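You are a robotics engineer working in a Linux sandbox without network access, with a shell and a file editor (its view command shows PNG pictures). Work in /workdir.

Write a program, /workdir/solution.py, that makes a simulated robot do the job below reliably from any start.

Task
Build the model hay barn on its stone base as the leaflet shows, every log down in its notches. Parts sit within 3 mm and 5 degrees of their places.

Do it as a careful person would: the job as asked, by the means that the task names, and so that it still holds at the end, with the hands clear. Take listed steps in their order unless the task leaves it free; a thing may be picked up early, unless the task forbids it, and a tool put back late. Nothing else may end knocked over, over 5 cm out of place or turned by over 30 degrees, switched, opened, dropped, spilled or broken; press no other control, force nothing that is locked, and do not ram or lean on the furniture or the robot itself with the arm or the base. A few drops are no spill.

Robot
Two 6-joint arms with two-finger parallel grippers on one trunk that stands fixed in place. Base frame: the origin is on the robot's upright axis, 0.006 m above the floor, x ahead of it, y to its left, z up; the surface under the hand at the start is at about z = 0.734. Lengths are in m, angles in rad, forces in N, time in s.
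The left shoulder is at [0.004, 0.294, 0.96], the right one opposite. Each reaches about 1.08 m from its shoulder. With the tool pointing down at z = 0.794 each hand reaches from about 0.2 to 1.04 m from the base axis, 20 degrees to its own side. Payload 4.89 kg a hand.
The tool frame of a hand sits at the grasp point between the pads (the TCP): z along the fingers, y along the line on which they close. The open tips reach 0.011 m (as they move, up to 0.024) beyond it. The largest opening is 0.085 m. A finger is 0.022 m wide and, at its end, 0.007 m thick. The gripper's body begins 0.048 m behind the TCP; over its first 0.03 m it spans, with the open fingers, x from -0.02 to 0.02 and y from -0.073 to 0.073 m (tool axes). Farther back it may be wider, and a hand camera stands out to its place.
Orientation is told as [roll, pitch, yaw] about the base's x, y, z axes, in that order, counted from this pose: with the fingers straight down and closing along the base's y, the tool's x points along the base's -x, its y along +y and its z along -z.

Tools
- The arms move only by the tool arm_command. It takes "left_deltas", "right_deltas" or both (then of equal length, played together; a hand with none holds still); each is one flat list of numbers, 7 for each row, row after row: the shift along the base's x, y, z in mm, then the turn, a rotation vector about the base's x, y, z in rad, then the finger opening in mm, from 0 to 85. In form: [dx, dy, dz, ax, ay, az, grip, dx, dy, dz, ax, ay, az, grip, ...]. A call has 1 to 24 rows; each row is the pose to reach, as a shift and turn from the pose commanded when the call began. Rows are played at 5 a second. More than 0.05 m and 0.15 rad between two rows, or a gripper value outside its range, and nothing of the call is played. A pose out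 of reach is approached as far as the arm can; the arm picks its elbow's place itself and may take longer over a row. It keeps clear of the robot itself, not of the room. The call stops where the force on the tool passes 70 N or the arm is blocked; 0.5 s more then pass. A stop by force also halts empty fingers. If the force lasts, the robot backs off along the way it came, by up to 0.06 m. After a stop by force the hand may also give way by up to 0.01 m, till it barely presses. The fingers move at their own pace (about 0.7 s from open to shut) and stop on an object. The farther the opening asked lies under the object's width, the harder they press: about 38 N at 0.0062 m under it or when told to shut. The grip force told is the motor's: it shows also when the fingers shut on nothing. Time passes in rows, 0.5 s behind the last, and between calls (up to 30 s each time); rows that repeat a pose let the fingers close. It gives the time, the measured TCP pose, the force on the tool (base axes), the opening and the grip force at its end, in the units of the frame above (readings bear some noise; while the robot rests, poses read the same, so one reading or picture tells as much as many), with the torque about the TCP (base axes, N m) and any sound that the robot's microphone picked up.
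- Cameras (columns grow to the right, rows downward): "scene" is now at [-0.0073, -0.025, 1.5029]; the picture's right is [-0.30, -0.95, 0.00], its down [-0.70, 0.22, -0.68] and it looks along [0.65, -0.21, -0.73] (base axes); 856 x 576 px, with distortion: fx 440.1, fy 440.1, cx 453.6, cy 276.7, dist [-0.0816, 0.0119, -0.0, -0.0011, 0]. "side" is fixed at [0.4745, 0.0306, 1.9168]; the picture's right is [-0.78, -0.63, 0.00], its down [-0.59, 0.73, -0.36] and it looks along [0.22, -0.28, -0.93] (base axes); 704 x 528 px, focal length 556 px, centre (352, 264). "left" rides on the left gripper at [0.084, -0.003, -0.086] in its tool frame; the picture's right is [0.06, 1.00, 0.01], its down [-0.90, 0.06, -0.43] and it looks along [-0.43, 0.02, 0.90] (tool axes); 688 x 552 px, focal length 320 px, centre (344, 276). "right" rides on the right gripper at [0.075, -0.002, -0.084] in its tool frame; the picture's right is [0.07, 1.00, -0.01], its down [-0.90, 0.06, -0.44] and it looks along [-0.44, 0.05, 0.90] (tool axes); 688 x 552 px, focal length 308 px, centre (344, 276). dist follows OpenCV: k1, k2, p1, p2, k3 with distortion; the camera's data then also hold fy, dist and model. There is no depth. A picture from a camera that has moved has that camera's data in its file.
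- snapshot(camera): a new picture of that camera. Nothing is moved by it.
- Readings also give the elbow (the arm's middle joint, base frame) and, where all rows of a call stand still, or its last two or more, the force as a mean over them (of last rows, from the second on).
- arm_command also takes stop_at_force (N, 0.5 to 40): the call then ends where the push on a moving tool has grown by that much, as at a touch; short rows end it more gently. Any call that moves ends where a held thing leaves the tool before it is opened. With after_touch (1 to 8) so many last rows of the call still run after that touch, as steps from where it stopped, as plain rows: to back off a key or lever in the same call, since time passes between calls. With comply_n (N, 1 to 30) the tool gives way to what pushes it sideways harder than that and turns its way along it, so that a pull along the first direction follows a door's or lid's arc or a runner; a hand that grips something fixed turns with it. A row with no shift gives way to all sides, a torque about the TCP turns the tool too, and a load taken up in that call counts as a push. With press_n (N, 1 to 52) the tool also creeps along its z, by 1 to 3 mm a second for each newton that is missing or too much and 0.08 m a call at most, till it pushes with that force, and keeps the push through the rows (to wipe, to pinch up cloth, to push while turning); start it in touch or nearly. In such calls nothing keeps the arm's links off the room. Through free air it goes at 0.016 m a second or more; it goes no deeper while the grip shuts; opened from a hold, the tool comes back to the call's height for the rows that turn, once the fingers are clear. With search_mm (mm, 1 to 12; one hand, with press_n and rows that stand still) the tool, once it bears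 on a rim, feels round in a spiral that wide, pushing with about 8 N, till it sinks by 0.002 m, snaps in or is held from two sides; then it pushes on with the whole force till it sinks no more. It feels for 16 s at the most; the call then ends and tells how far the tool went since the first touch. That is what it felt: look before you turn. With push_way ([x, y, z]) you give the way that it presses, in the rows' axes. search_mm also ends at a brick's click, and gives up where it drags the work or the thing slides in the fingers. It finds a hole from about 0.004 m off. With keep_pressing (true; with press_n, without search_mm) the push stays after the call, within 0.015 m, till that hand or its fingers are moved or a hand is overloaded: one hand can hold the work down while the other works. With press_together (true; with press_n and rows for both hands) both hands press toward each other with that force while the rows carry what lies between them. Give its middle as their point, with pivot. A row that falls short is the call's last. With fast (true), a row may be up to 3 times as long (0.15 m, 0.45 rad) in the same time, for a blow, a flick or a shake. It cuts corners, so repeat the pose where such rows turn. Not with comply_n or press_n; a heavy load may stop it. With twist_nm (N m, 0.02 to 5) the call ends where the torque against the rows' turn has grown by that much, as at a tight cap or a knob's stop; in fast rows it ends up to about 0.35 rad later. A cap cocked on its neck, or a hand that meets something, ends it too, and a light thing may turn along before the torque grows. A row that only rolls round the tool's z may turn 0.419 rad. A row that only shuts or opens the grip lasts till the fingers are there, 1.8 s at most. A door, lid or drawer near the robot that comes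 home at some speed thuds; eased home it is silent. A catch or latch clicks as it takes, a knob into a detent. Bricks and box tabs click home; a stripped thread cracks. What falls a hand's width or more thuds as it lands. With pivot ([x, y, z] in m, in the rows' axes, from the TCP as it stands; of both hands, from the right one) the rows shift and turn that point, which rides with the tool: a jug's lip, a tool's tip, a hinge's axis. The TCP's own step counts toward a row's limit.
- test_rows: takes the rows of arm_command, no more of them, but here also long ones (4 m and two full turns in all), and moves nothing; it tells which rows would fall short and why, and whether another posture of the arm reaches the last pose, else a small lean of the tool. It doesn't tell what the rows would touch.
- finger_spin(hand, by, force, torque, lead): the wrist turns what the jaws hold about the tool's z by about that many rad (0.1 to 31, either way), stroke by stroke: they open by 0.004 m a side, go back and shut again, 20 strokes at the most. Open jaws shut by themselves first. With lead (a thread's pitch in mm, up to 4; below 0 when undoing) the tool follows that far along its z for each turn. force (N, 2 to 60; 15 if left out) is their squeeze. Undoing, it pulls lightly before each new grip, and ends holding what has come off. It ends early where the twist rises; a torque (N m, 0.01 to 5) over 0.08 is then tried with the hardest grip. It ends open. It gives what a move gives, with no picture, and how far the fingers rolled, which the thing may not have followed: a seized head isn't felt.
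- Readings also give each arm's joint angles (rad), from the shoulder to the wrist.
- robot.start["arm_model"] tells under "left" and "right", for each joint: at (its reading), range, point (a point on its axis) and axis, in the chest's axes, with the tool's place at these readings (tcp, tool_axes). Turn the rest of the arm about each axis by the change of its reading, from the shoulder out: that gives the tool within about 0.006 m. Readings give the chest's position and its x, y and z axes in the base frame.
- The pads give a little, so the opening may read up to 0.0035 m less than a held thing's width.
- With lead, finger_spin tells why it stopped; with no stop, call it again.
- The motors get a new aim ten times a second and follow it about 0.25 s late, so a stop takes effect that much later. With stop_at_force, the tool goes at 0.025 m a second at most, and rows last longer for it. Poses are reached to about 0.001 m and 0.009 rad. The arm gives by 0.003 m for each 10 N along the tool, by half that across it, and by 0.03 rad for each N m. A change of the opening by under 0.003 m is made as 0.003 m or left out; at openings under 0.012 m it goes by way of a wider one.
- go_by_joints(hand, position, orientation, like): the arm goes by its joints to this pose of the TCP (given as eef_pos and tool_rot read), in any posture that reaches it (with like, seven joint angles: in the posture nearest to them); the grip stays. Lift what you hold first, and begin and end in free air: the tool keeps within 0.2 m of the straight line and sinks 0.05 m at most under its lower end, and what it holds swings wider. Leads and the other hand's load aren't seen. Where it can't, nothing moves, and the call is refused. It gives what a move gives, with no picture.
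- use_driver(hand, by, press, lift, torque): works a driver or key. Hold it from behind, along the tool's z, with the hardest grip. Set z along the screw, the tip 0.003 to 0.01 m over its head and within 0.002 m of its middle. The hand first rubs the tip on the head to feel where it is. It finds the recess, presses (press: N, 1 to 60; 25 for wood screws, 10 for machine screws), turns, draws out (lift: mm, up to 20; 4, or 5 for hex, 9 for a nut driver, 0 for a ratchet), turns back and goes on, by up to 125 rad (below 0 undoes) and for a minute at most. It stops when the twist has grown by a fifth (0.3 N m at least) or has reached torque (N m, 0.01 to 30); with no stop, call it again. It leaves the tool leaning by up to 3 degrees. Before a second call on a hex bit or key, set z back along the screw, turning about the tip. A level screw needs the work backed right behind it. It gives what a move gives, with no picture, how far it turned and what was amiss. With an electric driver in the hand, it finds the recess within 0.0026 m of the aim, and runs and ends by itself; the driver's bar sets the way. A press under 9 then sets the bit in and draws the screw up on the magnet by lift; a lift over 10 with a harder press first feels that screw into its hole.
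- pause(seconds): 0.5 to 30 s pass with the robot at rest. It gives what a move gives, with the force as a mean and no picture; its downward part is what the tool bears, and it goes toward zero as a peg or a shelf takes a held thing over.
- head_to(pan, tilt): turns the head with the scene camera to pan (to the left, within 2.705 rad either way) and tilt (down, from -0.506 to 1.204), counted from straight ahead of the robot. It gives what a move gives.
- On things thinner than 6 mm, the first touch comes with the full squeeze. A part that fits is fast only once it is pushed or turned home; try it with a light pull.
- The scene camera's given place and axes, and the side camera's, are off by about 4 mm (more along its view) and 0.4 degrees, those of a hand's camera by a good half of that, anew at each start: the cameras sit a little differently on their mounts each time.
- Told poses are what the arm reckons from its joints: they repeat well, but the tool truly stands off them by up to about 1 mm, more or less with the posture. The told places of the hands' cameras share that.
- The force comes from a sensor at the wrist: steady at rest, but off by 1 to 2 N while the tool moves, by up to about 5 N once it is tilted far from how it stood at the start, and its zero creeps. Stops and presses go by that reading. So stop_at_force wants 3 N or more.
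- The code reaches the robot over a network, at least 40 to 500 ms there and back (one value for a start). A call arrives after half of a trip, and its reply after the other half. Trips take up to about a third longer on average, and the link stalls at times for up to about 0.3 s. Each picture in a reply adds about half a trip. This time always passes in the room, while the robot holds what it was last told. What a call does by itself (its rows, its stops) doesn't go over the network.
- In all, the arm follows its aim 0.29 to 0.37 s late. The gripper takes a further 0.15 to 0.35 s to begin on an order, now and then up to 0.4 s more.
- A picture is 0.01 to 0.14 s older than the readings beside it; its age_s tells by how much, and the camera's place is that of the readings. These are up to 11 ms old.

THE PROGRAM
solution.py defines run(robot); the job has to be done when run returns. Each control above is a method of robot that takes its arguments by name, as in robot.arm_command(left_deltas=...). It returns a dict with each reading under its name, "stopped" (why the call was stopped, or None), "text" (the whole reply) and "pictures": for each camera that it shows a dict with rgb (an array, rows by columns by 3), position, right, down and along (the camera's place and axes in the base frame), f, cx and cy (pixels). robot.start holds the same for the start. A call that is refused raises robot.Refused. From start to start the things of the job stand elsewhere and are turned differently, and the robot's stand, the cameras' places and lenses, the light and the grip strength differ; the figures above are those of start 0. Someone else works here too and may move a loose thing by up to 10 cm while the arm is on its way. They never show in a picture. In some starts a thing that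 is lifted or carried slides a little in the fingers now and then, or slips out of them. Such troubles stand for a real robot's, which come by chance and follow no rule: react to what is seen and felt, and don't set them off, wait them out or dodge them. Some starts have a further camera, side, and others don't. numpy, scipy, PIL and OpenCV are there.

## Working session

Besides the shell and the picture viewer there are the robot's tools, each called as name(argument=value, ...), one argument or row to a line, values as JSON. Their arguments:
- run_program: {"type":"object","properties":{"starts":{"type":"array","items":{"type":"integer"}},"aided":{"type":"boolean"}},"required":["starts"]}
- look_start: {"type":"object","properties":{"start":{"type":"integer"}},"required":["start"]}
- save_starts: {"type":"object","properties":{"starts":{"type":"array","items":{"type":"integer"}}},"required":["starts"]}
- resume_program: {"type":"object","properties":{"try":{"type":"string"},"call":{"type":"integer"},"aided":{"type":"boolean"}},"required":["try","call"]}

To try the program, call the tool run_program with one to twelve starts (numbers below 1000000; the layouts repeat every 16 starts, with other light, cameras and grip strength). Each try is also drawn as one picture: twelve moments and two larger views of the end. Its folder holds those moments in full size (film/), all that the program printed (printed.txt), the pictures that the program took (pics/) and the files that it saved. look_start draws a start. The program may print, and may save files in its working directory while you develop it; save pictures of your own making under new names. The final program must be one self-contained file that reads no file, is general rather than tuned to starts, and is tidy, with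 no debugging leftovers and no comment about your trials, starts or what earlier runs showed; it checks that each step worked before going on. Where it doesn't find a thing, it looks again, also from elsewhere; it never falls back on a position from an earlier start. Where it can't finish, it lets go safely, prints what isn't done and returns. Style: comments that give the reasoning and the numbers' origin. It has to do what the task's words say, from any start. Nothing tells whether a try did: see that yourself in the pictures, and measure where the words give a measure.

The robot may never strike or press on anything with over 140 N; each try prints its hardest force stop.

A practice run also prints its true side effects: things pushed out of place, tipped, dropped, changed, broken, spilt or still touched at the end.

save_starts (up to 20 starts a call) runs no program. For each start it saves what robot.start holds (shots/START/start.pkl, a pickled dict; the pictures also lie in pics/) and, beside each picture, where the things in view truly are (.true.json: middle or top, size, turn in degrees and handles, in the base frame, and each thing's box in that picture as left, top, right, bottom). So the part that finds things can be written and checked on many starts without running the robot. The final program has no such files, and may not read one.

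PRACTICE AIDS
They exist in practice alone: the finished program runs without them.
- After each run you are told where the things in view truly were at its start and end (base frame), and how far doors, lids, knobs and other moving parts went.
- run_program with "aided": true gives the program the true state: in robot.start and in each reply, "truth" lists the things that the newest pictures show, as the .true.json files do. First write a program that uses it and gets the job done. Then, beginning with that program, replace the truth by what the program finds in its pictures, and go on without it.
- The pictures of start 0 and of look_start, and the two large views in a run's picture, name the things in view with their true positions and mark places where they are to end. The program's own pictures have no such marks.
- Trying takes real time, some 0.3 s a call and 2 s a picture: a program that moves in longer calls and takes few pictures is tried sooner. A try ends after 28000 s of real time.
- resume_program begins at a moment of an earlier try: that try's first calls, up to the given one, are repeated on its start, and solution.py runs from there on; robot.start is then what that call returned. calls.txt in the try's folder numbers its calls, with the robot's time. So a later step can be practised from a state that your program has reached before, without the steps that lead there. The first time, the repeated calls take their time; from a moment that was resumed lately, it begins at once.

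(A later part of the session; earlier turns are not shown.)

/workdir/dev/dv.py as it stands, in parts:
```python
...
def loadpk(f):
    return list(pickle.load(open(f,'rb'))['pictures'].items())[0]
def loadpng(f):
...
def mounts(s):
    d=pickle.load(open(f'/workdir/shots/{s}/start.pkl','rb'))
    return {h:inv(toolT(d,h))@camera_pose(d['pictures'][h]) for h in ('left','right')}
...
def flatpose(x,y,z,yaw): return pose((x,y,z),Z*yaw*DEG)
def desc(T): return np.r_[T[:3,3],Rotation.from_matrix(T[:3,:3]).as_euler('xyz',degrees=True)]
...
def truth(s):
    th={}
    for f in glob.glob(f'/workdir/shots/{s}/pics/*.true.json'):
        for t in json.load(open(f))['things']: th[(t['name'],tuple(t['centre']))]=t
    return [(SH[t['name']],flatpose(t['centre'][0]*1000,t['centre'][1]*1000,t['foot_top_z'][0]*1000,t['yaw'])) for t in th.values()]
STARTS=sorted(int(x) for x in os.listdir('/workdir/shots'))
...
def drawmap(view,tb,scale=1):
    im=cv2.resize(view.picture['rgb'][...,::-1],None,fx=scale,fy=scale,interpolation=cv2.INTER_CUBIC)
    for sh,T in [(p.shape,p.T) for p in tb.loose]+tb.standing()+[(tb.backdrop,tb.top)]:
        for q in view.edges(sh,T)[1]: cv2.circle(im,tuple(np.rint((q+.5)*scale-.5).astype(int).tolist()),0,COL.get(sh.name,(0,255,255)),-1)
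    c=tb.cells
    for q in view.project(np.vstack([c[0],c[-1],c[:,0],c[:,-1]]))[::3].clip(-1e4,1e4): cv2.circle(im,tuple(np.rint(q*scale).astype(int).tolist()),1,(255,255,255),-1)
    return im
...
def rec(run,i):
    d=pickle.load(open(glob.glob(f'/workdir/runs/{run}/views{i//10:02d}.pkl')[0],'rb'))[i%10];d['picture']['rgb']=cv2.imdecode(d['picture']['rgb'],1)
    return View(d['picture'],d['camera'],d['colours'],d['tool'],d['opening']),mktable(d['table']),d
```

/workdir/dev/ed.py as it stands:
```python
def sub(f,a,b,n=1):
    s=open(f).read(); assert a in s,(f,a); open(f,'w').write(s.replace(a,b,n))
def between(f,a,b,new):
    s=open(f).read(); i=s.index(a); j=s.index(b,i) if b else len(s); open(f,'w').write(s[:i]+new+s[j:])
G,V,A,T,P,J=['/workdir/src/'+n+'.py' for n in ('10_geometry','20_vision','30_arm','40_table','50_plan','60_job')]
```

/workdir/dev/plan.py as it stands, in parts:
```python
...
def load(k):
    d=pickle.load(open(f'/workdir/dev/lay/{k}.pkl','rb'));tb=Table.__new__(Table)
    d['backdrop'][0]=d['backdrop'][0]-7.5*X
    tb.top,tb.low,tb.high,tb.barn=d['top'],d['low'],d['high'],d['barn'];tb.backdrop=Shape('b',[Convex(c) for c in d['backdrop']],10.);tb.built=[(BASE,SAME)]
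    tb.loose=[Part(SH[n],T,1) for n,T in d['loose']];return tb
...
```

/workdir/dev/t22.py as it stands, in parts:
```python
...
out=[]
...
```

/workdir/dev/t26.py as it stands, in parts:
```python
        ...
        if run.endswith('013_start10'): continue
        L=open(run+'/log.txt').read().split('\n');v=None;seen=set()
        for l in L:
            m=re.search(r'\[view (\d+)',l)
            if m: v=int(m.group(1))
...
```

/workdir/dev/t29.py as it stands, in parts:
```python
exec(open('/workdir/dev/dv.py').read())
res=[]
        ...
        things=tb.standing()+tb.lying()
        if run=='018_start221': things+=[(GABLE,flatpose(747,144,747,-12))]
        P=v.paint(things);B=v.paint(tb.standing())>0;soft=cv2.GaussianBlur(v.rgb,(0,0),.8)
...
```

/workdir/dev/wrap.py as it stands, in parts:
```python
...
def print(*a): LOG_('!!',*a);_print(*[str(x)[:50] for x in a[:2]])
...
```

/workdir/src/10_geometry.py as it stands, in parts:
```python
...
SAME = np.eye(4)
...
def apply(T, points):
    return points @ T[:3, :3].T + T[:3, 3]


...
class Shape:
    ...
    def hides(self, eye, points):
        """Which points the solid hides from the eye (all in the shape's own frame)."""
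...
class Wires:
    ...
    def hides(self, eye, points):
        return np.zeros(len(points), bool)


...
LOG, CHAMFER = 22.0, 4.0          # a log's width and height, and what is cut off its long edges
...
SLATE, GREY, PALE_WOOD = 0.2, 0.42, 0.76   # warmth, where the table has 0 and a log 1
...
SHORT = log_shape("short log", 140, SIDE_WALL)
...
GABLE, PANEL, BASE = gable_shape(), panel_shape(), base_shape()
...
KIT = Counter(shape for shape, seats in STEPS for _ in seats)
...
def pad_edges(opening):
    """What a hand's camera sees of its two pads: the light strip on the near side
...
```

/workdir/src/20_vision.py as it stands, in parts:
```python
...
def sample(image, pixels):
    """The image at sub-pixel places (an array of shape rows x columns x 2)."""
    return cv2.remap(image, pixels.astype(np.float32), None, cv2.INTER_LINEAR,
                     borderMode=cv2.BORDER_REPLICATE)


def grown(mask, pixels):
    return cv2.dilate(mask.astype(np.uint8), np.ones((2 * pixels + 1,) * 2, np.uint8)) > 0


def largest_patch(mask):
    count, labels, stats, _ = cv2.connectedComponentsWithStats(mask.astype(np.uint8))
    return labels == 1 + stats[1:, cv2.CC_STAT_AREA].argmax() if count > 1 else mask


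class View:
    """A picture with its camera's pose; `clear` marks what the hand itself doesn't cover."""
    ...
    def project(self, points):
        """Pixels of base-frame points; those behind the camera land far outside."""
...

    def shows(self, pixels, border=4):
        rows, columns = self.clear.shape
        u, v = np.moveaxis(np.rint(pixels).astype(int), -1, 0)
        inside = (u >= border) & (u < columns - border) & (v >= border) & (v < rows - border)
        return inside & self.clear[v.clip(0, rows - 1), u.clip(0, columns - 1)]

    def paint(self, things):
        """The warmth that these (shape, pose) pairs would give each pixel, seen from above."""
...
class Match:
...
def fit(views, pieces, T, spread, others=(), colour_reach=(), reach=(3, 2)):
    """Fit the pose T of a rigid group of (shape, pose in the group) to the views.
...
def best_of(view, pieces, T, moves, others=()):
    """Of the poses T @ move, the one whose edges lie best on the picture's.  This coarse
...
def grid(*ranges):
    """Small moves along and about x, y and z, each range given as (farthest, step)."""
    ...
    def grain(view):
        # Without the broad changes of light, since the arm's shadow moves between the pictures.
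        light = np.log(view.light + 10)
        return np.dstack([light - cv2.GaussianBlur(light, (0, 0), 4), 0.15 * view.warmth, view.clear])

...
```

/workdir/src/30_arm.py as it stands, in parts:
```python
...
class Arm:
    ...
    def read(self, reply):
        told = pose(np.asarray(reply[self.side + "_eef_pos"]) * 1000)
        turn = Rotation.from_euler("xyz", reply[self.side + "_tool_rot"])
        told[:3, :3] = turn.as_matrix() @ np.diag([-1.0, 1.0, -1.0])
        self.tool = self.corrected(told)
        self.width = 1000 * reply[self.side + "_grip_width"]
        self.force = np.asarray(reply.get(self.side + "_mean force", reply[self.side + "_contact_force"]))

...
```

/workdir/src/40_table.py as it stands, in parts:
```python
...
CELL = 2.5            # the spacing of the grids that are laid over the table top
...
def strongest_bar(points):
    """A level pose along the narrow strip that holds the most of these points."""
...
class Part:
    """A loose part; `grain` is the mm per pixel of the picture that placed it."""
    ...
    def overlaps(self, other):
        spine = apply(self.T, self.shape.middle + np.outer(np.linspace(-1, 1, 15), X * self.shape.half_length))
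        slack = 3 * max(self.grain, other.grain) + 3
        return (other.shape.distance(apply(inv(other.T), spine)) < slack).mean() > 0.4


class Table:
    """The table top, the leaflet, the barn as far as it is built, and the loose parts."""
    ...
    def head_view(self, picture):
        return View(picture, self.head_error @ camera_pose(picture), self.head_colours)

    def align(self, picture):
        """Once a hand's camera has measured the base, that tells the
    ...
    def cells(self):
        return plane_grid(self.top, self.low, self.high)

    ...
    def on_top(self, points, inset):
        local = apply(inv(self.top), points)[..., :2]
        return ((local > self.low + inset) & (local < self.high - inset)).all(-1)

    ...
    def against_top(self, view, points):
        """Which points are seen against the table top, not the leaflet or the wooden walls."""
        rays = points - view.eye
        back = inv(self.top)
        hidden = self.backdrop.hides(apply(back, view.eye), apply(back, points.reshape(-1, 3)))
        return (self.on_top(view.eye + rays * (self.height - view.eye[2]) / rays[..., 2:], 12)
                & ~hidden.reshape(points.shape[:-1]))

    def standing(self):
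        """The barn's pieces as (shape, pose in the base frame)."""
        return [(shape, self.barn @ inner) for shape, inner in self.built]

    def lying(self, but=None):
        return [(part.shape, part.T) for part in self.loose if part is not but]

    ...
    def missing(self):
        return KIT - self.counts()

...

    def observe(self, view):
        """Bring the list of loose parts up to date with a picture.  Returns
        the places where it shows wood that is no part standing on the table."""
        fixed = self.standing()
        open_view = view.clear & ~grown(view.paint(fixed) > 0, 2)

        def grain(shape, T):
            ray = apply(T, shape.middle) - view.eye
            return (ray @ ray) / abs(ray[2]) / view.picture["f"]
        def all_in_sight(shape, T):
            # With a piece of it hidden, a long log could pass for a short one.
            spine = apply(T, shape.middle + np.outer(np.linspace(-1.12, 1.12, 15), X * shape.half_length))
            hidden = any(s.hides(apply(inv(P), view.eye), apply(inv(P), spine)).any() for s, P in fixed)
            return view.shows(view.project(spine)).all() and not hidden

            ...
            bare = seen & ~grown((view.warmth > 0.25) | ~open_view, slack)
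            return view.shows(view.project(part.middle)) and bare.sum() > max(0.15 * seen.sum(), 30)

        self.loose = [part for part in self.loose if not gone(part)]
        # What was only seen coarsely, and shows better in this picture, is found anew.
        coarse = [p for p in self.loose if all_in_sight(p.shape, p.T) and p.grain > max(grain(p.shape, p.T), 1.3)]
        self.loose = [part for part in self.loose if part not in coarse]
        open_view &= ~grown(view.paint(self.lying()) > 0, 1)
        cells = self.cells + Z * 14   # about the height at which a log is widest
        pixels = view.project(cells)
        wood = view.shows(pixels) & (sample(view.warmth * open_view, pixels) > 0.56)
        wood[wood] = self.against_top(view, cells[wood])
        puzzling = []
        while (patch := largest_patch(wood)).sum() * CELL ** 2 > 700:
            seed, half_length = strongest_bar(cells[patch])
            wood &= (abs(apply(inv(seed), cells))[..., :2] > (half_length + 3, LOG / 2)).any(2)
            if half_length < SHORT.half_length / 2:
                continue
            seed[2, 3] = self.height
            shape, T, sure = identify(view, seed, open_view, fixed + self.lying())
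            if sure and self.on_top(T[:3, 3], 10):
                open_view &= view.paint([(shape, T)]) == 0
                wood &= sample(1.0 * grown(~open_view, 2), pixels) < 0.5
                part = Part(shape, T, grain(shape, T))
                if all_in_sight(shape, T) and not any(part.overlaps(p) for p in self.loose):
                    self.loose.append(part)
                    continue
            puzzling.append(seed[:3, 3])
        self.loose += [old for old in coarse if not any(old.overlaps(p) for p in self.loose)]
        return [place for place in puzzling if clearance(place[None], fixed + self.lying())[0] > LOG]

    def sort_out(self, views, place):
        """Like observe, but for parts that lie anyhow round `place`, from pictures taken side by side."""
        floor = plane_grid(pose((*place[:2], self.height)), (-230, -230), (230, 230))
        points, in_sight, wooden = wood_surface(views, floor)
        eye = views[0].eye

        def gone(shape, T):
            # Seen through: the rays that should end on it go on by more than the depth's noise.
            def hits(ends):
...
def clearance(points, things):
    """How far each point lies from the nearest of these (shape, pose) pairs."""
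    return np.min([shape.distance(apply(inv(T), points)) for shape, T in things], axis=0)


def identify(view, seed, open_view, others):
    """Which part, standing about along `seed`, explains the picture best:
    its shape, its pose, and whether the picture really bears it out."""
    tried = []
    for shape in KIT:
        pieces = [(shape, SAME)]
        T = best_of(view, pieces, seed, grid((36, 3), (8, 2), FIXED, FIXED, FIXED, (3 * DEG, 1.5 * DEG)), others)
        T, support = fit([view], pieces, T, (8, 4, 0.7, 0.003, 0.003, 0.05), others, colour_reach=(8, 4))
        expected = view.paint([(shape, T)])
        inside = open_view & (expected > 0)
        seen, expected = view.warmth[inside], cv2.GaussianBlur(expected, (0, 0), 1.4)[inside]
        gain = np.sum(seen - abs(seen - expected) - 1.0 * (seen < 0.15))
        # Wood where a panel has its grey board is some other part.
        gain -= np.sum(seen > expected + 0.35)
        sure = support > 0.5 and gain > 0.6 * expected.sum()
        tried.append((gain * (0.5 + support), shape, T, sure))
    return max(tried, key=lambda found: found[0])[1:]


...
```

View /workdir/v/a.png

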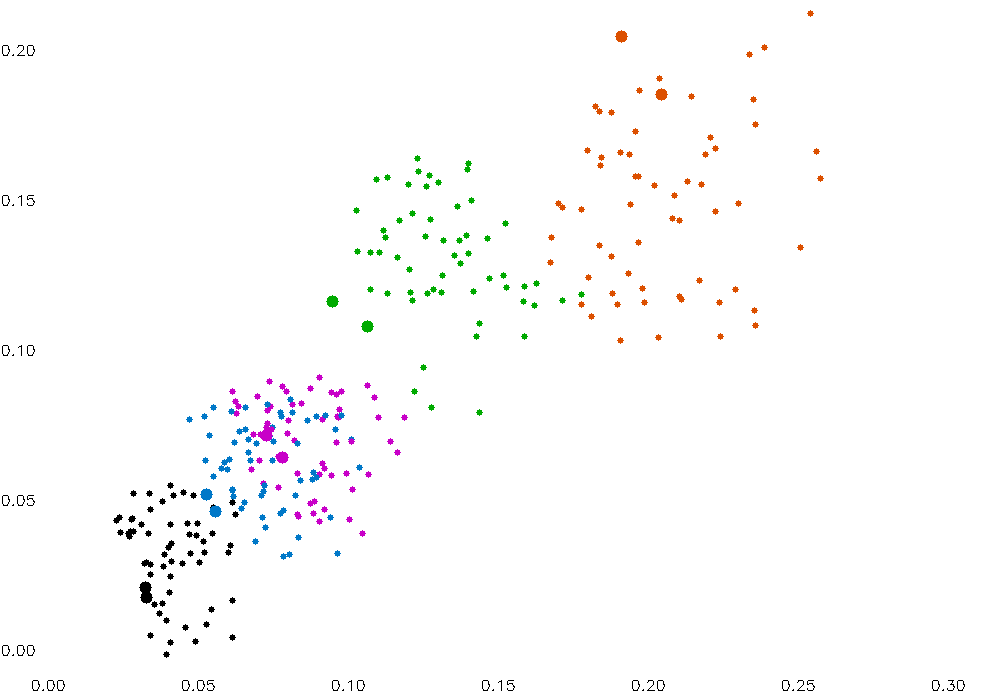

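```bash
cd /workdir && cat > dev/t30.py <<'EOF'
# observe from scratch on recorded views, against the table as known at the first pick
exec(open('/workdir/dev/dv.py').read())
import re
tot=Counter()
for run in sorted(glob.glob('runs/01[378]_*'))[int(sys.argv[1])::2]:
    log=open(run+'/log.txt').read();run=run[5:]
    first=int(re.findall(r'\[view (\d+)',log[:log.index(' pick ')])[-1])
    ref=rec(run,first)[1].lying()
    if run=='018_start221': ref+=[(GABLE,flatpose(747,144,747,-12)),(GABLE,flatpose(690,212,747,-12))]
    for i in [1,3,9]+list(range(max(first-6,2),first)):
        if i>=first: continue
        v,tb,d=rec(run,i);tb.loose=[];odd=tb.observe(v);tot['odd']+=len(odd)
        for p in tb.loose:
            if any(s is p.shape and norm(T[:2,3]-p.T[:2,3])<25 for s,T in ref): tot[p.shape.name]+=1;tot['221g']+=p.shape is GABLE and run.endswith('221')
            else: tot['false']+=1;print(f'{run[2:3]}:{run[9:]}:{i}',p.shape.name[:5],round(p.grain,1),[s.name[:5] for s,T in ref if norm(T[:2,3]-p.T[:2,3])<40],end='; ')
print('\n',dict(tot))
EOF
export OMP_NUM_THREADS=1; python dev/t30.py 0 > /tmp/o0 & python dev/t30.py 1 >/tmp/o1; wait; cat /tmp/o0 /tmp/o1
python - <<'EOF'
exec(open('/workdir/dev/ed.py').read())
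between(T,"        cells = self.cells + Z * 14","    def sort_out(",'''        cells = self.cells + Z * 14   # about the height at which a log is widest
        pixels = view.project(cells)
        untried, puzzling = view.shows(pixels), []
        # First the logs and the panels' poles.  The gables may be hardly warmer than a panel's board.
        for least in (0.56, 0.36):
            wood = untried & (sample(view.warmth * open_view, pixels) > least)
            wood[wood] = self.against_top(view, cells[wood])
            while (patch := largest_patch(wood & untried)).sum() * CELL ** 2 > 700:
                seed, half_length = strongest_bar(cells[patch])
                wood &= (abs(apply(inv(seed), cells))[..., :2] > (half_length + 3, LOG / 2)).any(2)
                if half_length < SHORT.half_length / 2:
                    continue
                seed[2, 3] = self.height
                shape, T, sure = identify(view, seed, open_view, fixed + self.lying())
                if sure and self.on_top(T[:3, 3], 10):
                    open_view &= view.paint([(shape, T)]) == 0
                    untried &= sample(1.0 * grown(~open_view, 2), pixels) < 0.5
                    part = Part(shape, T, grain(shape, T))
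                    if all_in_sight(shape, T) and not any(part.overlaps(p) for p in self.loose):
                        self.loose.append(part)
                        continue
                puzzling.append(seed[:3, 3])
        self.loose += [old for old in coarse if not any(old.overlaps(p) for p in self.loose)]
        return [place for place in puzzling if clearance(place[None], fixed + self.lying())[0] > LOG]

''')
sub(T,"""        gain = np.sum(seen - abs(seen - expected) - 1.0 * (seen < 0.15))
""","""        if shape is GABLE and len(seen):
            expected *= np.clip(np.percentile(seen, 60) / PALE_WOOD, 0.6, 1)
        gain = np.sum(seen - abs(seen - expected) - 1.0 * (seen < 0.15))
""")
EOF
python dev/t30.py 0 > /tmp/o0 & python dev/t30.py 1 >/tmp/o1; wait; cat /tmp/o0 /tmp/o1
```

```text
3:10:7 short 3.4 ['short']; 3:12:4 short 2.3 ['long ']; 7:210:3 long  4.6 ['short']; 8:215:23 long  5.9 ['short']; 8:219:27 short 4.4 ['long ']; 
 {'odd': 509, 'gable': 39, '221g': 0, 'long log': 293, 'roof panel': 74, 'short log': 277, 'false': 5}
3:5:5 short 6.2 ['long ', 'short']; 7:209:3 short 3.2 ['long ']; 7:213:17 long  4.6 ['short']; 7:213:18 long  6.7 ['long ', 'short']; 7:213:18 short 6.9 ['long ']; 8:218:3 short 3.2 ['long ']; 8:220:15 short 3.9 ['long ']; 8:220:16 gable 3.1 []; 
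 {'odd': 395, 'roof panel': 69, '221g': 0, 'long log': 253, 'gable': 42, 'short log': 247, 'false': 8}
3:10:9 short 4.2 ['long ', 'short']; 3:10:7 short 3.4 ['short']; 3:10:9 short 4.2 ['long ', 'short']; 3:12:1 gable 6.3 []; 3:12:4 short 2.3 ['long ']; 3:14:1 gable 5.4 []; 3:14:4 gable 1.9 []; 3:14:5 gable 2.0 ['roof ']; 3:14:5 gable 2.1 []; 3:6:1 gable 4.6 []; 3:6:4 gable 2.9 []; 7:208:1 gable 5.3 []; 7:208:15 gable 3.5 []; 7:210:1 gable 4.5 []; 7:210:3 long  4.6 ['short']; 7:212:1 gable 5.2 []; 7:214:1 gable 6.6 []; 7:214:1 roof  6.6 []; 7:214:1 gable 5.8 []; 7:214:17 gable 3.4 []; 7:214:19 gable 1.9 []; 8:215:3 long  3.5 []; 8:215:23 long  5.9 ['short']; 8:217:1 gable 4.8 []; 8:219:1 gable 6.0 []; 8:219:27 short 4.4 ['long ']; 8:223:1 gable 6.8 []; 
 {'odd': 863, 'gable': 56, '221g': 3, 'long log': 293, 'roof panel': 74, 'short log': 277, 'false': 27}
3:11:1 gable 4.8 []; 3:5:5 short 6.2 ['long ', 'short']; 3:7:1 gable 5.5 []; 3:9:1 gable 5.7 []; 7:209:3 short 3.2 ['long ']; 7:211:1 gable 4.9 []; 7:211:16 gable 2.3 []; 7:211:17 gable 1.8 []; 7:213:1 gable 5.5 []; 7:213:17 long  4.6 ['short']; 7:213:18 long  6.7 ['long ', 'short']; 7:213:18 short 6.9 ['long ']; 8:218:1 gable 5.6 []; 8:218:3 short 3.2 ['long ']; 8:220:1 gable 5.3 []; 8:220:3 gable 3.3 []; 8:220:15 short 3.9 ['long ']; 8:220:15 gable 3.5 []; 8:220:16 gable 3.1 []; 8:220:16 short 2.2 ['long ']; 
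 {'odd': 659, 'roof panel': 70, '221g': 0, 'long log': 253, 'gable': 42, 'short log': 248, 'false': 20}
```

```bash
cd /workdir && cat > dev/t31.py <<'EOF'
exec(open('/workdir/dev/dv.py').read())
ims=[]
for a in sys.argv[1:]:
    run,i=a.split(':');v,tb,d=rec(run,int(i));tb.loose=[];tb.observe(v)
    for p in tb.loose:
        if p.shape is GABLE: print(a,p.T[:2,3].round(),round(p.grain,1),round(fit([v],[(GABLE,SAME)],p.T,(1,1,.5,.003,.003,.01),tb.standing()+tb.lying(p))[1],2),np.percentile(v.warmth[v.clear&(v.paint([(GABLE,p.T)])>0)],[10,50,90]))
    im=drawmap(v,tb)[:552,:688];im=cv2.resize(im,(516,414),interpolation=cv2.INTER_AREA)
    for p in tb.loose:
        if p.shape is GABLE: cv2.circle(im,tuple((v.project(p.middle)*.75).astype(int).tolist()),20,(0,255,0),1)
    cv2.putText(im,a,(5,20),0,.6,(0,255,255),2);ims.append(im)
ims+=[0*ims[0]]*(-len(ims)%3)
cv2.imwrite('v/a.png',np.vstack([np.hstack(ims[i:i+3]) for i in range(0,len(ims),3)]))
EOF
OMP_NUM_THREADS=1 python dev/t31.py 013_start14:4 013_start14:5 017_start214:19 017_start211:17 017_start214:1 018_start221:90
```

```text
013_start14:4 [988. -24.] 1.9 0.5 [0.35 0.38 0.51]
013_start14:5 [881. 132.] 2.0 0.55 [0.42 0.48 0.5 ]
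013_start14:5 [992. -22.] 2.1 0.55 [0.34 0.38 0.5 ]
017_start214:19 [1091. -339.] 1.9 0.59 [0.27 0.38 0.4 ]
017_start211:17 [987.  23.] 1.8 0.55 [0.4  0.44 0.64]
017_start214:1 [697. 281.] 4.0 0.64 [0.48 0.75 0.82]
017_start214:1 [848. 377.] 5.1 0.83 [0.47 0.75 0.82]
017_start214:1 [1088. -354.] 6.6 0.87 [0.26 0.42 0.45]
017_start214:1 [1028.  -20.] 5.8 0.63 [0.34 0.43 0.52]
018_start221:90 [678. 213.] 1.6 0.95 [0.38 0.49 0.56]
018_start221:90 [747. 143.] 2.0 1.0 [0.39 0.49 0.55]
```

View /workdir/v/a.png

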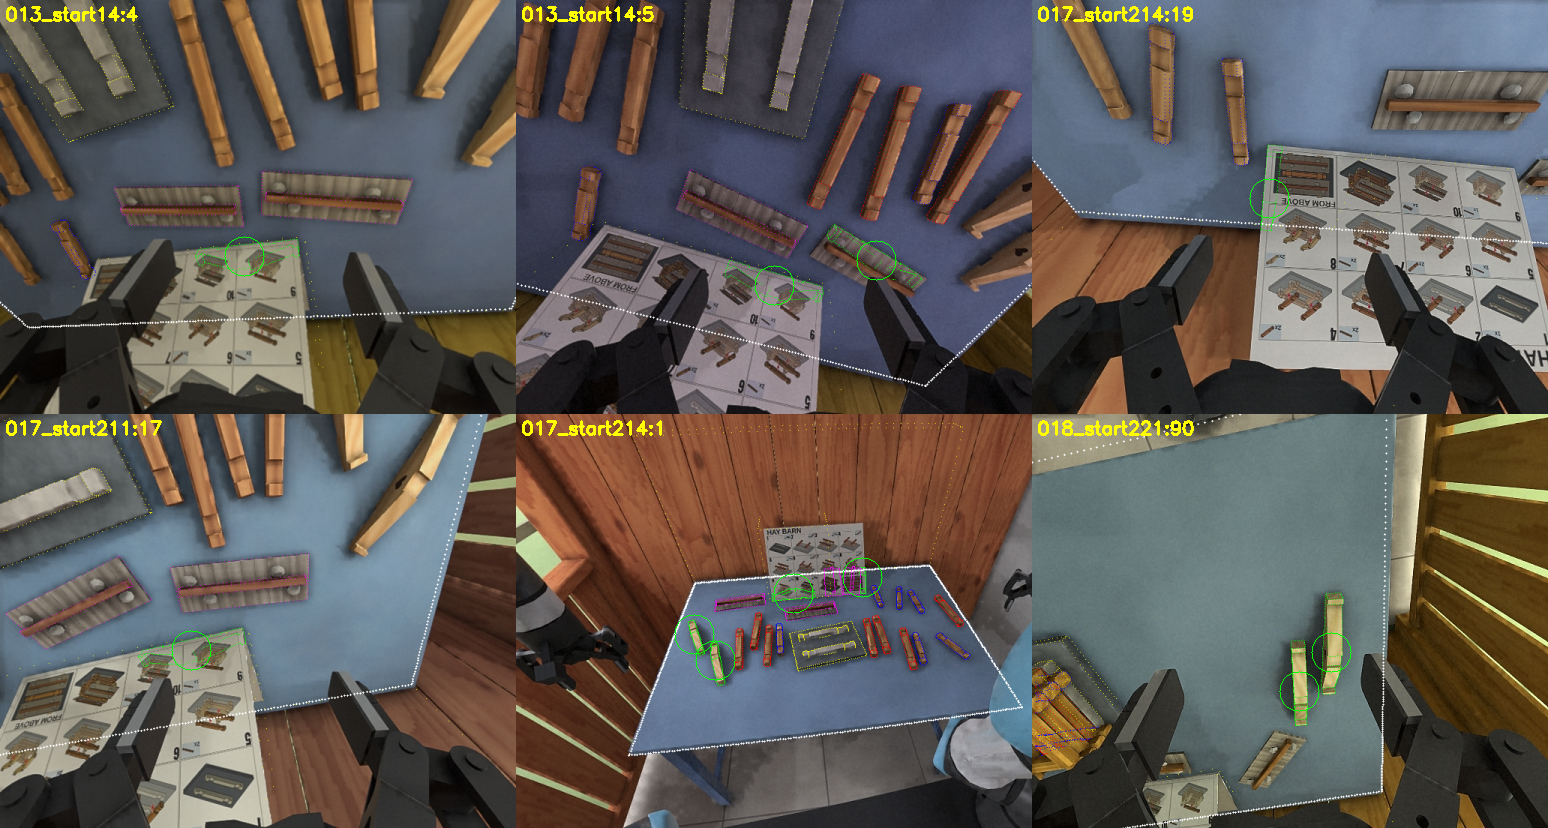

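```bash
cd /workdir && python - <<'EOF'
exec(open('/workdir/dev/ed.py').read())
between(T,"    def observe(self, view):","    def sort_out(",'''    def all_in_sight(self, view, shape, T):
        """With a piece of it hidden, a long log could pass for a short one."""
        spine = apply(T, shape.middle + np.outer(np.linspace(-1.12, 1.12, 15), X * shape.half_length))
        hidden = any(s.hides(apply(inv(P), view.eye), apply(inv(P), spine)).any() for s, P in self.standing())
        return view.shows(view.project(spine)).all() and not hidden

    def observe(self, view):
        """Bring the list of loose parts up to date with a picture.  Returns
        the places where it shows wood that is no part standing on the table."""
        open_view = view.clear & ~grown(view.paint(self.standing()) > 0, 2)

        def gone(part):
            slack = int(3 * max(part.grain / view.grain(part.middle), 1)) + 1
            seen = open_view & (view.paint([(part.shape, part.T)]) > 0)
            bare = seen & ~grown((view.warmth > 0.25) | ~open_view, slack)
            return view.shows(view.project(part.middle)) and bare.sum() > max(0.15 * seen.sum(), 30)

        self.loose = [part for part in self.loose if not gone(part)]
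        # What was only seen coarsely, and shows better in this picture, is found anew.
        coarse = [part for part in self.loose if part.grain > max(view.grain(part.middle), 1.3)
                  and self.all_in_sight(view, part.shape, part.T)]
        self.loose = [part for part in self.loose if part not in coarse]
        open_view &= ~grown(view.paint(self.lying()) > 0, 1)
        # 14 mm up, a log is at its widest.
        cells = self.cells + Z * 14
        puzzling = self.find_parts(view, open_view, cells, 0.56, 0.5)
        if GABLE in self.missing():
            # Gables may be hardly warmer than the leaflet or a panel's board.  Then their edges must tell.
            off_leaflet = clearance(cells.reshape(-1, 3), [(self.backdrop, self.top)]) > 30
            puzzling += self.find_parts(view, open_view, cells, np.where(off_leaflet, 0.36, np.inf).reshape(cells.shape[:2]), 0.72)
        self.loose += [old for old in coarse if not any(old.overlaps(part) for part in self.loose)]
        return [place for place in puzzling if clearance(place[None], self.standing() + self.lying())[0] > LOG]

    def find_parts(self, view, open_view, cells, least_warmth, least_support):
        """Add the parts that explain the warm bars in `open_view`, and strike
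        them out there.  Returns the places of the bars that are left."""
        pixels, puzzling = view.project(cells), []
        wood = view.shows(pixels) & (sample(view.warmth * open_view, pixels) > least_warmth)
        wood[wood] = self.against_top(view, cells[wood])
        while (patch := largest_patch(wood)).sum() * CELL ** 2 > 700:
            seed, half_length = strongest_bar(cells[patch])
            wood &= (abs(apply(inv(seed), cells))[..., :2] > (half_length + 3, LOG / 2)).any(2)
            if half_length < SHORT.half_length / 2:
                continue
            seed[2, 3] = self.height
            shape, T, support = identify(view, seed, open_view, self.standing() + self.lying())
            if support > least_support and self.on_top(T[:3, 3], 10):
                open_view &= view.paint([(shape, T)]) == 0
                wood &= sample(1.0 * grown(~open_view, 2), pixels) < 0.5
                part = Part(shape, T, view.grain(apply(T, shape.middle)))
                if self.all_in_sight(view, shape, T) and not any(part.overlaps(other) for other in self.loose):
                    self.loose.append(part)
                    continue
            puzzling.append(seed[:3, 3])
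        return puzzling

''')
sub(V,"    def shows(self",'''    def grain(self, point):
        """The mm per pixel on a level surface at this point, in the direction in which they are most."""
        ray = point - self.eye
        return (ray @ ray) / abs(ray[2]) / self.picture["f"]

    def shows(self''')
sub(T,"""    its shape, its pose, and whether the picture really bears it out.\"\"\"""","""    its shape, its pose, and the support of its edges (0 if its colours are wrong).\"\"\"""")
sub(T,"""        sure = support > 0.5 and gain > 0.6 * expected.sum()
        tried.append((gain * (0.5 + support), shape, T, sure))""","""        tried.append((gain * (0.5 + support), shape, T, support * (gain > 0.6 * expected.sum())))""")
# simpler masking of the leaflet
between(T,"        # 14 mm up, a log is at its widest.","        self.loose += [old for old",'''        puzzling = self.find_parts(view, open_view, 0.56, 0.5)
        if GABLE in self.missing():
            # Gables may be hardly warmer than the leaflet or a panel's board.  Then their edges must tell.
            open_view &= ~grown(view.paint([(self.backdrop, self.top)]) > 0, 4)
            puzzling += self.find_parts(view, open_view, 0.36, 0.72)
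''')
sub(T,"def find_parts(self, view, open_view, cells, least","def find_parts(self, view, open_view, least")
sub(T,"        pixels, puzzling = view.project(cells), []\n","        cells = self.cells + Z * 14   # about the height at which a log is widest\n        pixels, puzzling = view.project(cells), []\n")
EOF
export OMP_NUM_THREADS=1; python dev/t30.py 0 > /tmp/o0 & python dev/t30.py 1 >/tmp/o1; wait; cat /tmp/o0 /tmp/o1
```

```text
3:10:7 short 3.4 ['short']; 3:12:4 short 2.3 ['long ']; 7:210:3 long  4.6 ['short']; 8:215:23 long  5.9 ['short']; 8:219:27 short 4.4 ['long ']; 
 {'odd': 813, 'gable': 56, '221g': 3, 'long log': 293, 'roof panel': 74, 'short log': 277, 'false': 5}
3:5:5 short 6.2 ['long ', 'short']; 7:209:3 short 3.2 ['long ']; 7:213:17 long  4.6 ['short']; 7:213:18 long  6.7 ['long ', 'short']; 7:213:18 short 6.9 ['long ']; 8:218:3 short 3.2 ['long ']; 8:220:15 short 3.9 ['long ']; 8:220:16 gable 3.1 []; 8:220:16 short 2.2 ['long ']; 
 {'odd': 624, 'roof panel': 70, '221g': 0, 'long log': 253, 'gable': 42, 'short log': 248, 'false': 9}
```

save_starts(
  starts=[300,301,302,303,304,305,306,307,308,309,310,311,312,313,314,315,316,317,318,319],
)

```text
shots/300: start.pkl, pics/000_scene.true.json, pics/000_right.true.json, pics/000_left.true.json, pics/000_side.true.json
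shots/301: start.pkl, pics/000_scene.true.json, pics/000_right.true.json, pics/000_left.true.json, pics/000_side.true.json
shots/302: start.pkl, pics/000_scene.true.json, pics/000_right.true.json, pics/000_left.true.json, pics/000_side.true.json
shots/303: start.pkl, pics/000_scene.true.json, pics/000_right.true.json, pics/000_left.true.json, pics/000_side.true.json
shots/304: start.pkl, pics/000_scene.true.json, pics/000_right.true.json, pics/000_left.true.json, pics/000_side.true.json
shots/305: start.pkl, pics/000_scene.true.json, pics/000_right.true.json, pics/000_left.true.json, pics/000_side.true.json
shots/306: start.pkl, pics/000_scene.true.json, pics/000_right.true.json, pics/000_left.true.json, pics/000_side.true.json
shots/307: start.pkl, pics/000_scene.true.json, pics/000_right.true.json, pics/000_left.true.json, pics/000_side.true.json
shots/308: start.pkl, pics/000_scene.true.json, pics/000_right.true.json, pics/000_left.true.json, pics/000_side.true.json
shots/309: start.pkl, pics/000_scene.true.json, pics/000_right.true.json, pics/000_left.true.json, pics/000_side.true.json
shots/310: start.pkl, pics/000_scene.true.json, pics/000_right.true.json, pics/000_left.true.json, pics/000_side.true.json
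shots/311: start.pkl, pics/000_scene.true.json, pics/000_right.true.json, pics/000_left.true.json, pics/000_side.true.json
shots/312: start.pkl, pics/000_scene.true.json, pics/000_right.true.json, pics/000_left.true.json, pics/000_side.true.json
shots/313: start.pkl, pics/000_scene.true.json, pics/000_right.true.json, pics/000_left.true.json, pics/000_side.true.json
shots/314: start.pkl, pics/000_scene.true.json, pics/000_right.true.json, pics/000_left.true.json, pics/000_side.true.json
shots/315: start.pkl, pics/000_scene.true.json, pics/000_right.true.json, pics/000_left.true.json, pics/000_side.true.json
shots/316: start.pkl, pics/000_scene.true.json, pics/000_right.true.json, pics/000_left.true.json, pics/000_side.true.json
shots/317: start.pkl, pics/000_scene.true.json, pics/000_right.true.json, pics/000_left.true.json, pics/000_side.true.json
shots/318: start.pkl, pics/000_scene.true.json, pics/000_right.true.json, pics/000_left.true.json, pics/000_side.true.json
shots/319: start.pkl, pics/000_scene.true.json, pics/000_right.true.json, pics/000_left.true.json, pics/000_side.true.json
```

```bash
cd /workdir; ls shots/300/pics; df -h . | tail -1; grep -l "Table(" dev/t*.py; cat dev/t10.py | cut -c1-220
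```

```text
000_left.json
000_left.png
000_left.true.json
000_right.json
000_right.png
000_right.true.json
000_scene.json
000_scene.png
000_scene.true.json
000_side.json
000_side.png
000_side.true.json
/dev/vda        252G  7.9G   74G  10% /
dev/t9.py
exec(open('/workdir/dev/dv.py').read())
np.set_printoptions(precision=1)
ALL=[(sh,T) for sh,ss in leaflet() for T in ss]
for run in ('009_start2','009_start0'):
  B0=None
  for i in range(70):
    try: v,tb,d=rec(run,i)
    except IndexError: break
    if not d['load']: continue
    B0=tb.barn if B0 is None else B0
    built=[(BASE,SAME)]+[min(ALL,key=lambda a:norm(a[1]-T)) for sh,T in tb.built[1:]]
    held=[(SH[d['load'][0]],v.tool@d['load'][1])]
    st=[(s,tb.barn@T) for s,T in built]
    n=len(v.edges(BASE,B0,st[1:]+held)[0])
    B,s1=fit([v],built[:1],B0,(1.5,1.5,.5,.001,.001,.01),st[1:]+held,reach=(4,3,2))
    T,s2=fit([v],built[-3:],tb.barn,(2,2,.5,.001,.001,.02),st[:-3]+held,reach=(4,3,2))
    print(d['side'][0],len(built),'base',desc(inv(B0)@B)[[0,1,2,5]],round(s1,2),n,'lean',desc(inv(B)@T)[[0,1,2,5]],round(s2,2))
    if run=='009_start2' and len(built)==14: cv2.imwrite('v/a.png',draw(v,[(BASE,B)]+[(s,T@P) for s,P in built[1:]]+held))
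```

save_starts(
  starts=[320,321,322,323,324,325,326,327,328,329,330,331,332,333,334,335,336,337,338,339],
)

```text
shots/320: start.pkl, pics/000_scene.true.json, pics/000_right.true.json, pics/000_left.true.json, pics/000_side.true.json
shots/321: start.pkl, pics/000_scene.true.json, pics/000_right.true.json, pics/000_left.true.json, pics/000_side.true.json
shots/322: start.pkl, pics/000_scene.true.json, pics/000_right.true.json, pics/000_left.true.json, pics/000_side.true.json
shots/323: start.pkl, pics/000_scene.true.json, pics/000_right.true.json, pics/000_left.true.json, pics/000_side.true.json
shots/324: start.pkl, pics/000_scene.true.json, pics/000_right.true.json, pics/000_left.true.json, pics/000_side.true.json
shots/325: start.pkl, pics/000_scene.true.json, pics/000_right.true.json, pics/000_left.true.json, pics/000_side.true.json
shots/326: start.pkl, pics/000_scene.true.json, pics/000_right.true.json, pics/000_left.true.json, pics/000_side.true.json
shots/327: start.pkl, pics/000_scene.true.json, pics/000_right.true.json, pics/000_left.true.json, pics/000_side.true.json
shots/328: start.pkl, pics/000_scene.true.json, pics/000_right.true.json, pics/000_left.true.json, pics/000_side.true.json
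shots/329: start.pkl, pics/000_scene.true.json, pics/000_right.true.json, pics/000_left.true.json, pics/000_side.true.json
shots/330: start.pkl, pics/000_scene.true.json, pics/000_right.true.json, pics/000_left.true.json, pics/000_side.true.json
shots/331: start.pkl, pics/000_scene.true.json, pics/000_right.true.json, pics/000_left.true.json, pics/000_side.true.json
shots/332: start.pkl, pics/000_scene.true.json, pics/000_right.true.json, pics/000_left.true.json, pics/000_side.true.json
shots/333: start.pkl, pics/000_scene.true.json, pics/000_right.true.json, pics/000_left.true.json, pics/000_side.true.json
shots/334: start.pkl, pics/000_scene.true.json, pics/000_right.true.json, pics/000_left.true.json, pics/000_side.true.json
shots/335: start.pkl, pics/000_scene.true.json, pics/000_right.true.json, pics/000_left.true.json, pics/000_side.true.json
shots/336: start.pkl, pics/000_scene.true.json, pics/000_right.true.json, pics/000_left.true.json, pics/000_side.true.json
shots/337: start.pkl, pics/000_scene.true.json, pics/000_right.true.json, pics/000_left.true.json, pics/000_side.true.json
shots/338: start.pkl, pics/000_scene.true.json, pics/000_right.true.json, pics/000_left.true.json, pics/000_side.true.json
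shots/339: start.pkl, pics/000_scene.true.json, pics/000_right.true.json, pics/000_left.true.json, pics/000_side.true.json
```

save_starts(
  starts=[340,341,342,343,344,345,346,347,348,349,350,351,352,353,354,355,356,357,358,359],
)

```text
shots/340: start.pkl, pics/000_scene.true.json, pics/000_right.true.json, pics/000_left.true.json, pics/000_side.true.json
shots/341: start.pkl, pics/000_scene.true.json, pics/000_right.true.json, pics/000_left.true.json, pics/000_side.true.json
shots/342: start.pkl, pics/000_scene.true.json, pics/000_right.true.json, pics/000_left.true.json, pics/000_side.true.json
shots/343: start.pkl, pics/000_scene.true.json, pics/000_right.true.json, pics/000_left.true.json, pics/000_side.true.json
shots/344: start.pkl, pics/000_scene.true.json, pics/000_right.true.json, pics/000_left.true.json, pics/000_side.true.json
shots/345: start.pkl, pics/000_scene.true.json, pics/000_right.true.json, pics/000_left.true.json, pics/000_side.true.json
shots/346: start.pkl, pics/000_scene.true.json, pics/000_right.true.json, pics/000_left.true.json, pics/000_side.true.json
shots/347: start.pkl, pics/000_scene.true.json, pics/000_right.true.json, pics/000_left.true.json, pics/000_side.true.json
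shots/348: start.pkl, pics/000_scene.true.json, pics/000_right.true.json, pics/000_left.true.json, pics/000_side.true.json
shots/349: start.pkl, pics/000_scene.true.json, pics/000_right.true.json, pics/000_left.true.json, pics/000_side.true.json
shots/350: start.pkl, pics/000_scene.true.json, pics/000_right.true.json, pics/000_left.true.json, pics/000_side.true.json
shots/351: start.pkl, pics/000_scene.true.json, pics/000_right.true.json, pics/000_left.true.json, pics/000_side.true.json
shots/352: start.pkl, pics/000_scene.true.json, pics/000_right.true.json, pics/000_left.true.json, pics/000_side.true.json
shots/353: start.pkl, pics/000_scene.true.json, pics/000_right.true.json, pics/000_left.true.json, pics/000_side.true.json
shots/354: start.pkl, pics/000_scene.true.json, pics/000_right.true.json, pics/000_left.true.json, pics/000_side.true.json
shots/355: start.pkl, pics/000_scene.true.json, pics/000_right.true.json, pics/000_left.true.json, pics/000_side.true.json
shots/356: start.pkl, pics/000_scene.true.json, pics/000_right.true.json, pics/000_left.true.json, pics/000_side.true.json
shots/357: start.pkl, pics/000_scene.true.json, pics/000_right.true.json, pics/000_left.true.json, pics/000_side.true.json
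shots/358: start.pkl, pics/000_scene.true.json, pics/000_right.true.json, pics/000_left.true.json, pics/000_side.true.json
shots/359: start.pkl, pics/000_scene.true.json, pics/000_right.true.json, pics/000_left.true.json, pics/000_side.true.json
```

save_starts(
  starts=[360,361,362,363,364,365,366,367,368,369,370,371,372,373,374,375,376,377,378,379],
)

```text
shots/360: start.pkl, pics/000_scene.true.json, pics/000_right.true.json, pics/000_left.true.json, pics/000_side.true.json
shots/361: start.pkl, pics/000_scene.true.json, pics/000_right.true.json, pics/000_left.true.json, pics/000_side.true.json
shots/362: start.pkl, pics/000_scene.true.json, pics/000_right.true.json, pics/000_left.true.json, pics/000_side.true.json
shots/363: start.pkl, pics/000_scene.true.json, pics/000_right.true.json, pics/000_left.true.json, pics/000_side.true.json
shots/364: start.pkl, pics/000_scene.true.json, pics/000_right.true.json, pics/000_left.true.json, pics/000_side.true.json
shots/365: start.pkl, pics/000_scene.true.json, pics/000_right.true.json, pics/000_left.true.json, pics/000_side.true.json
shots/366: start.pkl, pics/000_scene.true.json, pics/000_right.true.json, pics/000_left.true.json, pics/000_side.true.json
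shots/367: start.pkl, pics/000_scene.true.json, pics/000_right.true.json, pics/000_left.true.json, pics/000_side.true.json
shots/368: start.pkl, pics/000_scene.true.json, pics/000_right.true.json, pics/000_left.true.json, pics/000_side.true.json
shots/369: start.pkl, pics/000_scene.true.json, pics/000_right.true.json, pics/000_left.true.json, pics/000_side.true.json
shots/370: start.pkl, pics/000_scene.true.json, pics/000_right.true.json, pics/000_left.true.json, pics/000_side.true.json
shots/371: start.pkl, pics/000_scene.true.json, pics/000_right.true.json, pics/000_left.true.json, pics/000_side.true.json
shots/372: start.pkl, pics/000_scene.true.json, pics/000_right.true.json, pics/000_left.true.json, pics/000_side.true.json
shots/373: start.pkl, pics/000_scene.true.json, pics/000_right.true.json, pics/000_left.true.json, pics/000_side.true.json
shots/374: start.pkl, pics/000_scene.true.json, pics/000_right.true.json, pics/000_left.true.json, pics/000_side.true.json
shots/375: start.pkl, pics/000_scene.true.json, pics/000_right.true.json, pics/000_left.true.json, pics/000_side.true.json
shots/376: start.pkl, pics/000_scene.true.json, pics/000_right.true.json, pics/000_left.true.json, pics/000_side.true.json
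shots/377: start.pkl, pics/000_scene.true.json, pics/000_right.true.json, pics/000_left.true.json, pics/000_side.true.json
shots/378: start.pkl, pics/000_scene.true.json, pics/000_right.true.json, pics/000_left.true.json, pics/000_side.true.json
shots/379: start.pkl, pics/000_scene.true.json, pics/000_right.true.json, pics/000_left.true.json, pics/000_side.true.json
```

save_starts(
  starts=[380,381,382,383,384,385,386,387,388,389,390,391,392,393,394,395,396,397,398,399],
)

```text
shots/380: start.pkl, pics/000_scene.true.json, pics/000_right.true.json, pics/000_left.true.json, pics/000_side.true.json
shots/381: start.pkl, pics/000_scene.true.json, pics/000_right.true.json, pics/000_left.true.json, pics/000_side.true.json
shots/382: start.pkl, pics/000_scene.true.json, pics/000_right.true.json, pics/000_left.true.json, pics/000_side.true.json
shots/383: start.pkl, pics/000_scene.true.json, pics/000_right.true.json, pics/000_left.true.json, pics/000_side.true.json
shots/384: start.pkl, pics/000_scene.true.json, pics/000_right.true.json, pics/000_left.true.json, pics/000_side.true.json
shots/385: start.pkl, pics/000_scene.true.json, pics/000_right.true.json, pics/000_left.true.json, pics/000_side.true.json
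shots/386: start.pkl, pics/000_scene.true.json, pics/000_right.true.json, pics/000_left.true.json, pics/000_side.true.json
shots/387: start.pkl, pics/000_scene.true.json, pics/000_right.true.json, pics/000_left.true.json, pics/000_side.true.json
shots/388: start.pkl, pics/000_scene.true.json, pics/000_right.true.json, pics/000_left.true.json, pics/000_side.true.json
shots/389: start.pkl, pics/000_scene.true.json, pics/000_right.true.json, pics/000_left.true.json, pics/000_side.true.json
shots/390: start.pkl, pics/000_scene.true.json, pics/000_right.true.json, pics/000_left.true.json, pics/000_side.true.json
shots/391: start.pkl, pics/000_scene.true.json, pics/000_right.true.json, pics/000_left.true.json, pics/000_side.true.json
shots/392: start.pkl, pics/000_scene.true.json, pics/000_right.true.json, pics/000_left.true.json, pics/000_side.true.json
shots/393: start.pkl, pics/000_scene.true.json, pics/000_right.true.json, pics/000_left.true.json, pics/000_side.true.json
shots/394: start.pkl, pics/000_scene.true.json, pics/000_right.true.json, pics/000_left.true.json, pics/000_side.true.json
shots/395: start.pkl, pics/000_scene.true.json, pics/000_right.true.json, pics/000_left.true.json, pics/000_side.true.json
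shots/396: start.pkl, pics/000_scene.true.json, pics/000_right.true.json, pics/000_left.true.json, pics/000_side.true.json
shots/397: start.pkl, pics/000_scene.true.json, pics/000_right.true.json, pics/000_left.true.json, pics/000_side.true.json
shots/398: start.pkl, pics/000_scene.true.json, pics/000_right.true.json, pics/000_left.true.json, pics/000_side.true.json
shots/399: start.pkl, pics/000_scene.true.json, pics/000_right.true.json, pics/000_left.true.json, pics/000_side.true.json
```

```bash
cd /workdir && cat > dev/t32.py <<'EOF'
# first look + colours + finger calibration on all saved starts
exec(open('/workdir/dev/dv.py').read())
res=[]
for s in STARTS[int(sys.argv[1])::2]:
    d=pickle.load(open(f'shots/{s}/start.pkl','rb'));th=truth(s);p=d['pictures']['scene'];r=dict(s=s)
    B=[T for sh,T in th if sh is BASE][0]
    try:
        tb=Table(p);e=desc(inv(B)@tb.barn);r['base']=np.hypot(*e[:2]);r['yaw']=abs((e[5]+90)%180-90)
        tb.barn=B;tb.align(p);v=tb.head_view(p);tb.observe(v)
        r['size']=(tb.high-tb.low);c=tb.backdrop.solids[0].corners;r['card']=np.array([tb.high[0]-c[:,0].min(),np.ptp(c[:,1])])
        r['n']=[sum(q.shape is sh for q in tb.loose) for sh in KIT];r['k']=tb.head_colours[1]
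        def med(things,w,but=()):
            P=v.paint(things);m=~grown(abs(P-w)>1e-3,1 if w!=1 else 0)
            return np.median(v.warmth[m]) if m.any() else np.nan
        L=tb.lying()
        r['w']=np.array([med(tb.standing(),SLATE),med(tb.standing(),GREY),med([x for x in L if x[0] is PANEL],GREY),med([x for x in L if x[0] is PANEL],1),med([x for x in L if x[0] is GABLE],PALE_WOOD)])
    except Exception as ex: r['err']=repr(ex)
    r['cal']=[]
    for h,m in mounts(s).items():
        view,pads=View(d['pictures'][h],m),[(pad_edges(85.3),SAME)]
        r['cal'].append(fit([view],pads,best_of(view,pads,SAME,grid((8,1),(8,1),(8,1))),(3,3,3,.003,.003,.003),reach=(3,2,2))[1])
    res.append(r)
pickle.dump(res,open(f'/tmp/first{sys.argv[1]}.pkl','wb'))
EOF
cat > dev/t33.py <<'EOF'
import pickle,numpy as np
np.set_printoptions(precision=2,suppress=True,linewidth=170)
R=sum((pickle.load(open(f'/tmp/first{k}.pkl','rb')) for k in (0,1)),[]);print(len(R),[(r['s'],r['err']) for r in R if 'err' in r]);R=[r for r in R if 'err' not in r]
def ext(name,f):
    x=sorted((round(float(f(r)),2),r['s']) for r in R if f(r)==f(r));print(name,x[:4],x[len(x)//2][0],x[-4:])
for k in('base','yaw','k'): ext(k,lambda r:r[k])
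for k,n in(('size',2),('card',2),('n',4)):
    for i in range(n): ext(k+str(i),lambda r:r[k][i])
for i,n in enumerate(('slate','sill','board','pole','gable')): ext(n,lambda r:r['w'][i])
ext('cal',lambda r:min(r['cal']))
EOF
export OMP_NUM_THREADS=1; python dev/t32.py 0 & python dev/t32.py 1; wait; python dev/t33.py
```

```text
140 []
base [(0.7, 0), (0.7, 352), (1.99, 115), (2.38, 313)] 10.14 [(216.41, 348), (226.67, 300), (344.94, 365), (357.12, 349)]
yaw [(0.0, 4), (0.0, 7), (0.0, 11), (0.0, 17)] 1.0 [(13.5, 300), (14.0, 348), (36.0, 349), (36.0, 365)]
k [(0.27, 7), (0.27, 308), (0.28, 312), (0.28, 357)] 0.34 [(0.4, 366), (0.41, 8), (0.41, 368), (0.42, 32)]
size0 [(630.0, 384), (637.5, 9), (637.5, 346), (637.5, 348)] 850.0 [(872.5, 53), (1140.0, 21), (1252.5, 323), (1272.5, 350)]
size1 [(492.5, 349), (492.5, 365), (857.5, 328), (1172.5, 0)] 1190.0 [(1207.5, 100), (1207.5, 106), (1207.5, 356), (1212.5, 366)]
card0 [(195.0, 105), (200.0, 335), (202.5, 314), (205.0, 15)] 220.0 [(630.0, 323), (632.5, 384), (650.0, 350), (652.5, 358)]
card1 [(35.0, 346), (105.0, 365), (107.5, 349), (125.0, 358)] 445.0 [(455.0, 106), (455.0, 347), (455.0, 388), (460.0, 366)]
n0 [(1.0, 328), (1.0, 349), (1.0, 365), (3.0, 308)] 6.0 [(7.0, 375), (7.0, 394), (8.0, 21), (9.0, 350)]
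n1 [(3.0, 349), (3.0, 365), (4.0, 304), (4.0, 314)] 7.0 [(7.0, 398), (8.0, 350), (8.0, 373), (10.0, 21)]
n2 [(1.0, 8), (1.0, 102), (1.0, 104), (1.0, 111)] 2.0 [(3.0, 356), (3.0, 364), (3.0, 373), (7.0, 323)]
n3 [(0.0, 0), (0.0, 6), (0.0, 9), (0.0, 10)] 1.0 [(2.0, 394), (2.0, 395), (2.0, 398), (3.0, 374)]
slate [(0.12, 4), (0.12, 69), (0.12, 321), (0.13, 10)] 0.21 [(0.3, 354), (0.3, 374), (0.31, 346), (0.31, 364)]
sill [(0.29, 303), (0.31, 301), (0.32, 316), (0.32, 373)] 0.39 [(0.48, 300), (0.49, 364), (0.5, 109), (0.5, 329)]
board [(0.38, 362), (0.39, 69), (0.39, 100), (0.4, 107)] 0.45 [(0.51, 354), (0.51, 370), (0.51, 392), (0.53, 341)]
pole [(0.72, 343), (0.73, 334), (0.75, 53), (0.75, 313)] 0.85 [(0.95, 395), (0.98, 11), (0.98, 392), (1.02, 312)]
gable [(0.56, 32), (0.6, 316), (0.6, 344), (0.61, 368)] 0.72 [(0.86, 329), (0.87, 300), (0.87, 318), (0.91, 109)]
cal [(0.9, 328), (0.91, 350), (0.93, 7), (0.93, 339)] 0.99 [(1.0, 392), (1.0, 395), (1.0, 396), (1.0, 397)]
```

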